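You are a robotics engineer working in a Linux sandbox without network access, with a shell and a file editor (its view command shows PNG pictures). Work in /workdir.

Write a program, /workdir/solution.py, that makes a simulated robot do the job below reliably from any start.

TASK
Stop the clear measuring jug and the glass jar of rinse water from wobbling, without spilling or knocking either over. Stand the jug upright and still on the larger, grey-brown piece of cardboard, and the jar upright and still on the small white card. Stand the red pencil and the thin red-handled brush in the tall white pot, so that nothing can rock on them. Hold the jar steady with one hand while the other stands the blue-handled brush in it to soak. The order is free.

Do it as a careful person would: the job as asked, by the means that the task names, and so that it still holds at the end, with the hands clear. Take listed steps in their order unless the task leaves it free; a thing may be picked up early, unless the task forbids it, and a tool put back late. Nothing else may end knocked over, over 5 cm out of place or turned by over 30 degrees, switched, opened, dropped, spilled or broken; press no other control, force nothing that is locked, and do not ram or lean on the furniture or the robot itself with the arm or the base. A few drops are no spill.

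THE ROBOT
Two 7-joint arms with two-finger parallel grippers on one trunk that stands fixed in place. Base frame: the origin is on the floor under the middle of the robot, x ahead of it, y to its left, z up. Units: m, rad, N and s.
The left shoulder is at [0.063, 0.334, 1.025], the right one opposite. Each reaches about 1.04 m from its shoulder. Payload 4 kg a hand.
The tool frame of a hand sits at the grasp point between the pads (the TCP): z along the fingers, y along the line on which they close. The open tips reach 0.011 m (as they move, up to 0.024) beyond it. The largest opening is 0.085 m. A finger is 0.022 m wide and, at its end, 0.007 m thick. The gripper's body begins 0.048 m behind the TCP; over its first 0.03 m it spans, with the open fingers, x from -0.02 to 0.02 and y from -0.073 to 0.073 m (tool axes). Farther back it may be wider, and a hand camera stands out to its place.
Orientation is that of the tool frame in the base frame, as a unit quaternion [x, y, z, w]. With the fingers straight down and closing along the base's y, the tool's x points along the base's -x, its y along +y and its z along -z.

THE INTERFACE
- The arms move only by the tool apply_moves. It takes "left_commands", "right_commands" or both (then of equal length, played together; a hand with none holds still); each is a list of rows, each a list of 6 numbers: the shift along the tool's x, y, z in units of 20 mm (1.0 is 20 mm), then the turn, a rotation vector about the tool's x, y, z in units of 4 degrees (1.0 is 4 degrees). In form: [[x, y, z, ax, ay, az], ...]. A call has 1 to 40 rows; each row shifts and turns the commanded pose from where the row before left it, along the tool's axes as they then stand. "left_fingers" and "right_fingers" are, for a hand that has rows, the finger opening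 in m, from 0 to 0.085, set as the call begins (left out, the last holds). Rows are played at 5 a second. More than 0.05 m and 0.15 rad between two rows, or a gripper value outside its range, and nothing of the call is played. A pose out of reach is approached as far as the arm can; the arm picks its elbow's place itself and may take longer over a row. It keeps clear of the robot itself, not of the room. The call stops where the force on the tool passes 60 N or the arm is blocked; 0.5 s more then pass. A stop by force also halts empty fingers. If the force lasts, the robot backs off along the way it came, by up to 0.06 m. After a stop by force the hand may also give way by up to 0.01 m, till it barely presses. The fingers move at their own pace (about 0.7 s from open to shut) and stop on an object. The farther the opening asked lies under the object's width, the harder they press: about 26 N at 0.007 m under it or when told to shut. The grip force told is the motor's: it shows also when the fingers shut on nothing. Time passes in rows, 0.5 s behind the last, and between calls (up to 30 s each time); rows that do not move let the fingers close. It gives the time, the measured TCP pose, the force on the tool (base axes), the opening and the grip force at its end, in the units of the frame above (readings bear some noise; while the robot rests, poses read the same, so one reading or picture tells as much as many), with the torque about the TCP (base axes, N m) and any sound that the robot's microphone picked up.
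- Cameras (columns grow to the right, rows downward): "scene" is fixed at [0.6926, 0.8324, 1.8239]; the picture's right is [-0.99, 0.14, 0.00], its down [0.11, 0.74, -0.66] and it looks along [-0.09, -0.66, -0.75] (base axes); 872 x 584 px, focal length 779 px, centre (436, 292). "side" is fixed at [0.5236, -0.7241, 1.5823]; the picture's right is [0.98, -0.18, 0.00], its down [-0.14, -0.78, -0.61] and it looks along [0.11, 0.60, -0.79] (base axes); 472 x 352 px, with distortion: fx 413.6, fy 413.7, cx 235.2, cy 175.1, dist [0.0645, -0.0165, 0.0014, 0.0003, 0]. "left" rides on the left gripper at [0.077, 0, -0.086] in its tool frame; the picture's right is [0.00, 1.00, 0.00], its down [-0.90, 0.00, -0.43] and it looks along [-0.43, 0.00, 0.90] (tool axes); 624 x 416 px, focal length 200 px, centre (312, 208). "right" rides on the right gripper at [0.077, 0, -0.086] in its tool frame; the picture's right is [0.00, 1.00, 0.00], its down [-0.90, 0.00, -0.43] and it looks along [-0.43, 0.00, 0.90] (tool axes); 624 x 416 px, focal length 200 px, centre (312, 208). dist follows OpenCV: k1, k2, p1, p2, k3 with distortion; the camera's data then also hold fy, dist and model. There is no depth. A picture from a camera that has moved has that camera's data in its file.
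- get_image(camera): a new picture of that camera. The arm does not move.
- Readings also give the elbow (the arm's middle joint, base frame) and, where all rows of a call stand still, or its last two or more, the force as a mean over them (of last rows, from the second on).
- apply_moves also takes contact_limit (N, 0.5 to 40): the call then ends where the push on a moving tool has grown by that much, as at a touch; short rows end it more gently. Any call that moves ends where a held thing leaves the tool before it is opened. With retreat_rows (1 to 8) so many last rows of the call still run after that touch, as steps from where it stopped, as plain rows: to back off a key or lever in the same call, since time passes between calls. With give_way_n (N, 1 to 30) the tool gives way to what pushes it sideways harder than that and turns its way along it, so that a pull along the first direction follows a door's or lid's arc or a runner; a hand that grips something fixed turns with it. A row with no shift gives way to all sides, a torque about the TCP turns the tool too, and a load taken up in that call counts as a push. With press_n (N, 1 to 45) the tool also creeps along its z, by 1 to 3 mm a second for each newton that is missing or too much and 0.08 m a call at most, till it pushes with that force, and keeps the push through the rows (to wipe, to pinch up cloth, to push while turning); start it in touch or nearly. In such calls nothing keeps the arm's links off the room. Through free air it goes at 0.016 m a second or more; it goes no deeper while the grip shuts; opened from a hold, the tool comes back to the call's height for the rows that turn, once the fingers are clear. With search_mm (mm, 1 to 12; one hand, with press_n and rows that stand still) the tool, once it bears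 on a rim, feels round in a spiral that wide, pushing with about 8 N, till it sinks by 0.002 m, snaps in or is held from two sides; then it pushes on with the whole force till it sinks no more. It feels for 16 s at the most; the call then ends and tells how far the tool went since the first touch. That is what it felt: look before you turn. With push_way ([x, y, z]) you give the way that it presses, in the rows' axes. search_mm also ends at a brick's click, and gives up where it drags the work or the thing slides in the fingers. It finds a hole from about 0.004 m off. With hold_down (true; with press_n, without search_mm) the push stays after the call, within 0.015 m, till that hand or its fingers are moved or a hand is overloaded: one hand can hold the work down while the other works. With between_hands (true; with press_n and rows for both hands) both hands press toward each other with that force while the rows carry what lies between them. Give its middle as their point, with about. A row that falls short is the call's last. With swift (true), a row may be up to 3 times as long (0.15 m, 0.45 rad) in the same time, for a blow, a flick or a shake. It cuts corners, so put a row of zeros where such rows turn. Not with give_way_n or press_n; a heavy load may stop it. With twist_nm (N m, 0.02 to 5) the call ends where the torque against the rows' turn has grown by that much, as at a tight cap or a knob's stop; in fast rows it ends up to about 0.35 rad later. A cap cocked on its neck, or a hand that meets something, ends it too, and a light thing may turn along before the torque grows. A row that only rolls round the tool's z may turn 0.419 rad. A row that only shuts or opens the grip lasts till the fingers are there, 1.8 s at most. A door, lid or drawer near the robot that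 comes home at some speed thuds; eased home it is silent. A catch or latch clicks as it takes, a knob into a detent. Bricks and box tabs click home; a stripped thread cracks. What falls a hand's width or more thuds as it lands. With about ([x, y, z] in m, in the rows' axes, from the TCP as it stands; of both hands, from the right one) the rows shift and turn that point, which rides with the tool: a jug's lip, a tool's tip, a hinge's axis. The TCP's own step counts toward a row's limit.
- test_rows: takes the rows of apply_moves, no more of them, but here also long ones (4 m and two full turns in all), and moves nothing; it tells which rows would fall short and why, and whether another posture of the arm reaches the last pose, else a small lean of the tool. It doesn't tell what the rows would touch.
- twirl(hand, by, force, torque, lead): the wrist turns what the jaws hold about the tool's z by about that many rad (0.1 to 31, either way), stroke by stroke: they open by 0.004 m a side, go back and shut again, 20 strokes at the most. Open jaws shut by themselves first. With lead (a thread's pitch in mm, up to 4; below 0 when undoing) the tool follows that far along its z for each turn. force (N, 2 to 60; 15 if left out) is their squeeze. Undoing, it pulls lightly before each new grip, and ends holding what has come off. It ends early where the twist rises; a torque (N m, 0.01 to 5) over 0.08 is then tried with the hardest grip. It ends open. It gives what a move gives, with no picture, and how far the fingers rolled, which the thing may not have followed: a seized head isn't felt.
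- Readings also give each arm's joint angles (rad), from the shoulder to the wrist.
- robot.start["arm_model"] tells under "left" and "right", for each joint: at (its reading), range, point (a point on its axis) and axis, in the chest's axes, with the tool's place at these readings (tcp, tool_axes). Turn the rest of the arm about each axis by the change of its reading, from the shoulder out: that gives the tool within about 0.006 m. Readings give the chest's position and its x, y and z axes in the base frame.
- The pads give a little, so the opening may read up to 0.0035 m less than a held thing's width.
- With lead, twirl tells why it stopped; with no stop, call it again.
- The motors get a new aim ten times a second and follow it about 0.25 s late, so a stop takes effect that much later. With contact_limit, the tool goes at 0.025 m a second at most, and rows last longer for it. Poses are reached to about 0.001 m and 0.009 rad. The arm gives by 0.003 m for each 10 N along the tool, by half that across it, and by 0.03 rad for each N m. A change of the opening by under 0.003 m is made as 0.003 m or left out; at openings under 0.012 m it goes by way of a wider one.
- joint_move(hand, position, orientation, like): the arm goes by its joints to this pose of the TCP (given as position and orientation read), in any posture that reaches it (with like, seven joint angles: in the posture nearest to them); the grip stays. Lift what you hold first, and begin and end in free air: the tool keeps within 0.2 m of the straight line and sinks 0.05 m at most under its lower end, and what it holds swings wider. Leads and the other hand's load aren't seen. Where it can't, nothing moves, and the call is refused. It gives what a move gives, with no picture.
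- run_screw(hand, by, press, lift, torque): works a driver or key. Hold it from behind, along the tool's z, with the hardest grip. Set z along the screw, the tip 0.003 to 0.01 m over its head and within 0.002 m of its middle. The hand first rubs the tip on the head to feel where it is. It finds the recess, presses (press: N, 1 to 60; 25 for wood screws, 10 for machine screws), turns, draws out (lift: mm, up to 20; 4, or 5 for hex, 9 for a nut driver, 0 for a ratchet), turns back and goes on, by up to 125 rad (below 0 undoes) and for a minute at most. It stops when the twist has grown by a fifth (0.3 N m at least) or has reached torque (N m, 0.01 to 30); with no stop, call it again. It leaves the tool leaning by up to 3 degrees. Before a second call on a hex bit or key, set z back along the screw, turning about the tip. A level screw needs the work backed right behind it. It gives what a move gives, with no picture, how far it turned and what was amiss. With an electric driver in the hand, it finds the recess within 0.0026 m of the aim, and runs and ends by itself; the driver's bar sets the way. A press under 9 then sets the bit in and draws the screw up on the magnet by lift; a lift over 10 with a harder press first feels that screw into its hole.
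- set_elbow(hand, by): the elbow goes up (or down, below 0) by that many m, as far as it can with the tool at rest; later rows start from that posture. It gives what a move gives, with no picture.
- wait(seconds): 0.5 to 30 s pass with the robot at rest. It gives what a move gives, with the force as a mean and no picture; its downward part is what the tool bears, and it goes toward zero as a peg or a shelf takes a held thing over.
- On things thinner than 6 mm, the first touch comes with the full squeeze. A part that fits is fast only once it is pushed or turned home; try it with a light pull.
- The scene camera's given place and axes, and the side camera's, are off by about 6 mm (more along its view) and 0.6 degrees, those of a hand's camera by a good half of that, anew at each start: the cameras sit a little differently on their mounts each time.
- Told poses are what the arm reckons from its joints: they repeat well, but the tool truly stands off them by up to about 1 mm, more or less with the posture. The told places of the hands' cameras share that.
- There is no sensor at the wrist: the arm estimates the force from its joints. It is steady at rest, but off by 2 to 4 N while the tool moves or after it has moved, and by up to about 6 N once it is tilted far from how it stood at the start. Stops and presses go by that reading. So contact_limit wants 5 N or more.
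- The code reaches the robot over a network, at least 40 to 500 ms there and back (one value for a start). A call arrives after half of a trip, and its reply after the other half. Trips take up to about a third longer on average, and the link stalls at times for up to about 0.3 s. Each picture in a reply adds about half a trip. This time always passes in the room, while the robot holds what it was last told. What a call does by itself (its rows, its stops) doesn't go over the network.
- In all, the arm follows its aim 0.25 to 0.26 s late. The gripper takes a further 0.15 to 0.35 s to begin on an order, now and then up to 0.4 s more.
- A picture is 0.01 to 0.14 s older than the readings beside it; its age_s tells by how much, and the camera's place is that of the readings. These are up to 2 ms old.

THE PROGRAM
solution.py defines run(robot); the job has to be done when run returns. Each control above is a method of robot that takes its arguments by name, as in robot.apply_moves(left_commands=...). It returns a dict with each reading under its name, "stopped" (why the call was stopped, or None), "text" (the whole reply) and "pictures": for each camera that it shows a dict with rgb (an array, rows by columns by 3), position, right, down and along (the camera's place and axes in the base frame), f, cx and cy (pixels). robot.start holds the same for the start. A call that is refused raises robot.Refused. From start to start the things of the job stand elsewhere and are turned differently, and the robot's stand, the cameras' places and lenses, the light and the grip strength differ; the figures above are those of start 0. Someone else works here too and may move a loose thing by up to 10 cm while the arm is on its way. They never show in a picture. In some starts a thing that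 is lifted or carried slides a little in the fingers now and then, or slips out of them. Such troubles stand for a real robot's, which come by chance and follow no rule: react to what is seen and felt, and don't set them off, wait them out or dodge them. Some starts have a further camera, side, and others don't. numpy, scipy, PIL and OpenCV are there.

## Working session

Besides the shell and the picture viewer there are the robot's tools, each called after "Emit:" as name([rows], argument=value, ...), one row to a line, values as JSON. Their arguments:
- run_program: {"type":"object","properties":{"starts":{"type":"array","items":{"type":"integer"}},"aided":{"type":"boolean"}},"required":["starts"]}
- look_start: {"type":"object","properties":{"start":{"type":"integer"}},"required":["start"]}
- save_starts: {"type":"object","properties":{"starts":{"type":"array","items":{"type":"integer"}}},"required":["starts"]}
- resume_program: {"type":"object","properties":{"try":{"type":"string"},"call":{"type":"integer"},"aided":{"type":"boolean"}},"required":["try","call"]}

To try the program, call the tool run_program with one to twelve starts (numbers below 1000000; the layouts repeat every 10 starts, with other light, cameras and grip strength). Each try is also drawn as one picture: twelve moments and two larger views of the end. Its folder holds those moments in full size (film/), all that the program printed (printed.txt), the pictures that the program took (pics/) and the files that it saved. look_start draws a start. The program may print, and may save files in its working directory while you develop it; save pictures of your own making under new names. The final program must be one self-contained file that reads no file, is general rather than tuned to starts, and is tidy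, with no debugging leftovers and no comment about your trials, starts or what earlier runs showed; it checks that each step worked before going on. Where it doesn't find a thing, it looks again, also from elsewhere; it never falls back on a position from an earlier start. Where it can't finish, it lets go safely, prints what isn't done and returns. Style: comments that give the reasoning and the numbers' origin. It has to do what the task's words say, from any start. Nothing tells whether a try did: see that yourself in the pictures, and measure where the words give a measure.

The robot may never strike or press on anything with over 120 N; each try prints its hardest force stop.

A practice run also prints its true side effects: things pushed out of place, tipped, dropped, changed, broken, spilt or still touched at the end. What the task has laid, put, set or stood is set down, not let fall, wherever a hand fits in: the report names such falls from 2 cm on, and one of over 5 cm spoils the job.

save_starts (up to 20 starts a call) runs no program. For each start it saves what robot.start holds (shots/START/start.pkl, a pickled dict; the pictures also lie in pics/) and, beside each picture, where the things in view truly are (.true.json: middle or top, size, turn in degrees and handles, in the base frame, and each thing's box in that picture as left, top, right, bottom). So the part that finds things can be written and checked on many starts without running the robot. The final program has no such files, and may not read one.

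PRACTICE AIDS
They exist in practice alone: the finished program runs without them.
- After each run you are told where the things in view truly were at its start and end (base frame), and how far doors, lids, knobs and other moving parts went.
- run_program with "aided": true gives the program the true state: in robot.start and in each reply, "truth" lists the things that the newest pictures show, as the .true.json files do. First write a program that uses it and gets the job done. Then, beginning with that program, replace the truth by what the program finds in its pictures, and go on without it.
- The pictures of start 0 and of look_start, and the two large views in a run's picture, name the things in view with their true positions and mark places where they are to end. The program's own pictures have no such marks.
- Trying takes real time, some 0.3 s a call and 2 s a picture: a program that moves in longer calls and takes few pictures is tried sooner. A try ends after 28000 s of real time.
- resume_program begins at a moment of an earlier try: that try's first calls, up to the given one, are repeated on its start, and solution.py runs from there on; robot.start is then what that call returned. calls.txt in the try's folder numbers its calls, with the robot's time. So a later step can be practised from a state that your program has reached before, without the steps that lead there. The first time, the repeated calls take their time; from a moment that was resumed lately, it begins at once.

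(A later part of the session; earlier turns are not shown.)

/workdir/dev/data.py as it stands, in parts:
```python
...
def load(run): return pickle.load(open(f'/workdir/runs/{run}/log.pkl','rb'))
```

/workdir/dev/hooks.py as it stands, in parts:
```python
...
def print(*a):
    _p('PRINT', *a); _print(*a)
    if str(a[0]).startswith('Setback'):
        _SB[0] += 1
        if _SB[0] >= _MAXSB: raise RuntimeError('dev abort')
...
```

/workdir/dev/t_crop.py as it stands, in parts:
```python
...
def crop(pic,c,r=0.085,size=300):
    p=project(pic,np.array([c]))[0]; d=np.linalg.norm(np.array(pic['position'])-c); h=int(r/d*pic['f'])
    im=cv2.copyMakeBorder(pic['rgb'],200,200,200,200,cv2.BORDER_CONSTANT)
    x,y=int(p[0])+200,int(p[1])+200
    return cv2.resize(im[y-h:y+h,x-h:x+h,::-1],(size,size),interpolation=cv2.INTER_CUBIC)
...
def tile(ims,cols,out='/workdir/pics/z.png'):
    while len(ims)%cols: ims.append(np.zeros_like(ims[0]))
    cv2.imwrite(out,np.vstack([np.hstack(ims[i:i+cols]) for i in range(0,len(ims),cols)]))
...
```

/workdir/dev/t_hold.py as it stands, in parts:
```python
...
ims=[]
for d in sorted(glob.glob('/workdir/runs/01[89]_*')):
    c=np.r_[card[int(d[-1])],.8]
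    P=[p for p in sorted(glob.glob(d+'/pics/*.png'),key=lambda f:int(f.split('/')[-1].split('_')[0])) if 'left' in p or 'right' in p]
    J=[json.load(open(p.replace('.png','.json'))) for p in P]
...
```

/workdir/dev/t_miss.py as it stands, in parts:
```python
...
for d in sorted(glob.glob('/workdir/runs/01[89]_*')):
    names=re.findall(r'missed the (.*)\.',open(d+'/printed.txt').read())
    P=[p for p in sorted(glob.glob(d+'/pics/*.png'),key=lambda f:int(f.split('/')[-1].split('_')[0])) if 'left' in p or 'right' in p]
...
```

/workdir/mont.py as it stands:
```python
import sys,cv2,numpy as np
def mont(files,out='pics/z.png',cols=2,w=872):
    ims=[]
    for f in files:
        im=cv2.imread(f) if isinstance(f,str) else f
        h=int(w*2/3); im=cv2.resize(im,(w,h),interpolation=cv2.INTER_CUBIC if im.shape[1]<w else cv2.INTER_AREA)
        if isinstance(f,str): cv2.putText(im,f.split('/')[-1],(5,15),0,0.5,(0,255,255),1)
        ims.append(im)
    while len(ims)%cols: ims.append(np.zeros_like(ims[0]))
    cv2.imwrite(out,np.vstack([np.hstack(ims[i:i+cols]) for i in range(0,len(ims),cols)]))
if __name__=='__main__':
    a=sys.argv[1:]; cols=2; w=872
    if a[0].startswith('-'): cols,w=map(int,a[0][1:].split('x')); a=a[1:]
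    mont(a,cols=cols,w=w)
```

View /workdir/pics/z.png

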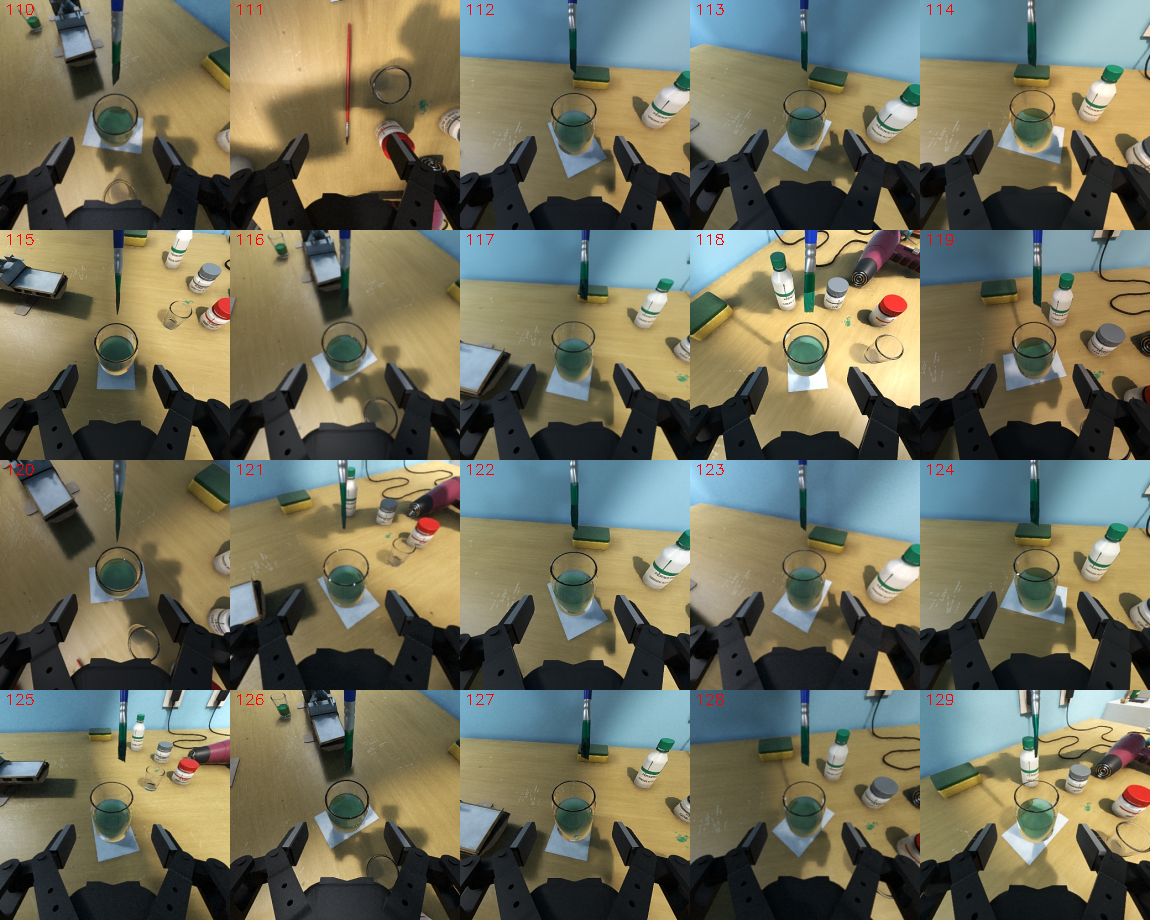

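```bash
cd /workdir/dev; cat > t_slip.py <<'EOF'
from t_crop import *
ims=[]
def add(f,t):
    im=cv2.resize(cv2.imread(f)[:,104:520],(170,170),interpolation=cv2.INTER_AREA); cv2.putText(im,t,(3,12),0,.42,(0,0,255),1); ims.append(im)
for d in sorted(glob.glob('/workdir/runs/01[89]_*')):
    S=[l for l in open(d+'/printed.txt') if l.startswith('Setback')]
    P=[p for p in sorted(glob.glob(d+'/pics/*.png'),key=lambda f:int(f.split('/')[-1].split('_')[0])) if 'left' in p or 'right' in p]
    J=[json.load(open(p.replace('.png','.json'))) for p in P]
    z=[j['position'][2] for j in J]
    sv=[i for i in range(3,len(P)-8) if all('left' in p for p in P[i:i+4]) and all('right' in p for p in P[i+4:i+8]) and min(z[i:i+8])>1.12 and z[i]>1.2]
    sv=[i for i in sv if i>6]
    if S: print(d[-3:],len(S),len(sv),end=' | ')
    for s,i in zip(S,sv):
        if 'left the tool' in s: add(P[i-1],d[-3:]+(' row' if 'row' in s else ' carry'))
    if d.endswith('111'):
        k=[i for i,j in enumerate(J) if np.linalg.norm(np.array(j['position'])-(.729,-.044,.8))<.2 and j['along'][2]>-.89]
        last=P[k[-1]]
add(last,'111 jar')
tile(ims,7)
EOF
python3 t_slip.py; cd ..; cmp solution.py dev/final_v2.py && echo unchanged; grep -n -i "start [0-9]\|trial\|debug\|truth\|open(" solution.py
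```

```text
110 3 3 | 111 2 2 | 113 3 3 | 115 3 3 | 118 2 2 | 119 2 2 | 120 3 3 | 121 1 1 | 124 1 1 | 125 1 1 | unchanged
```

View /workdir/pics/z.png

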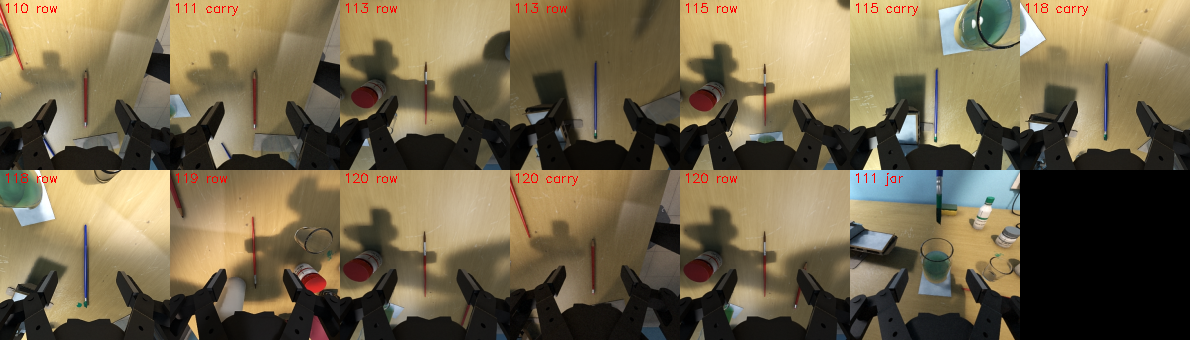

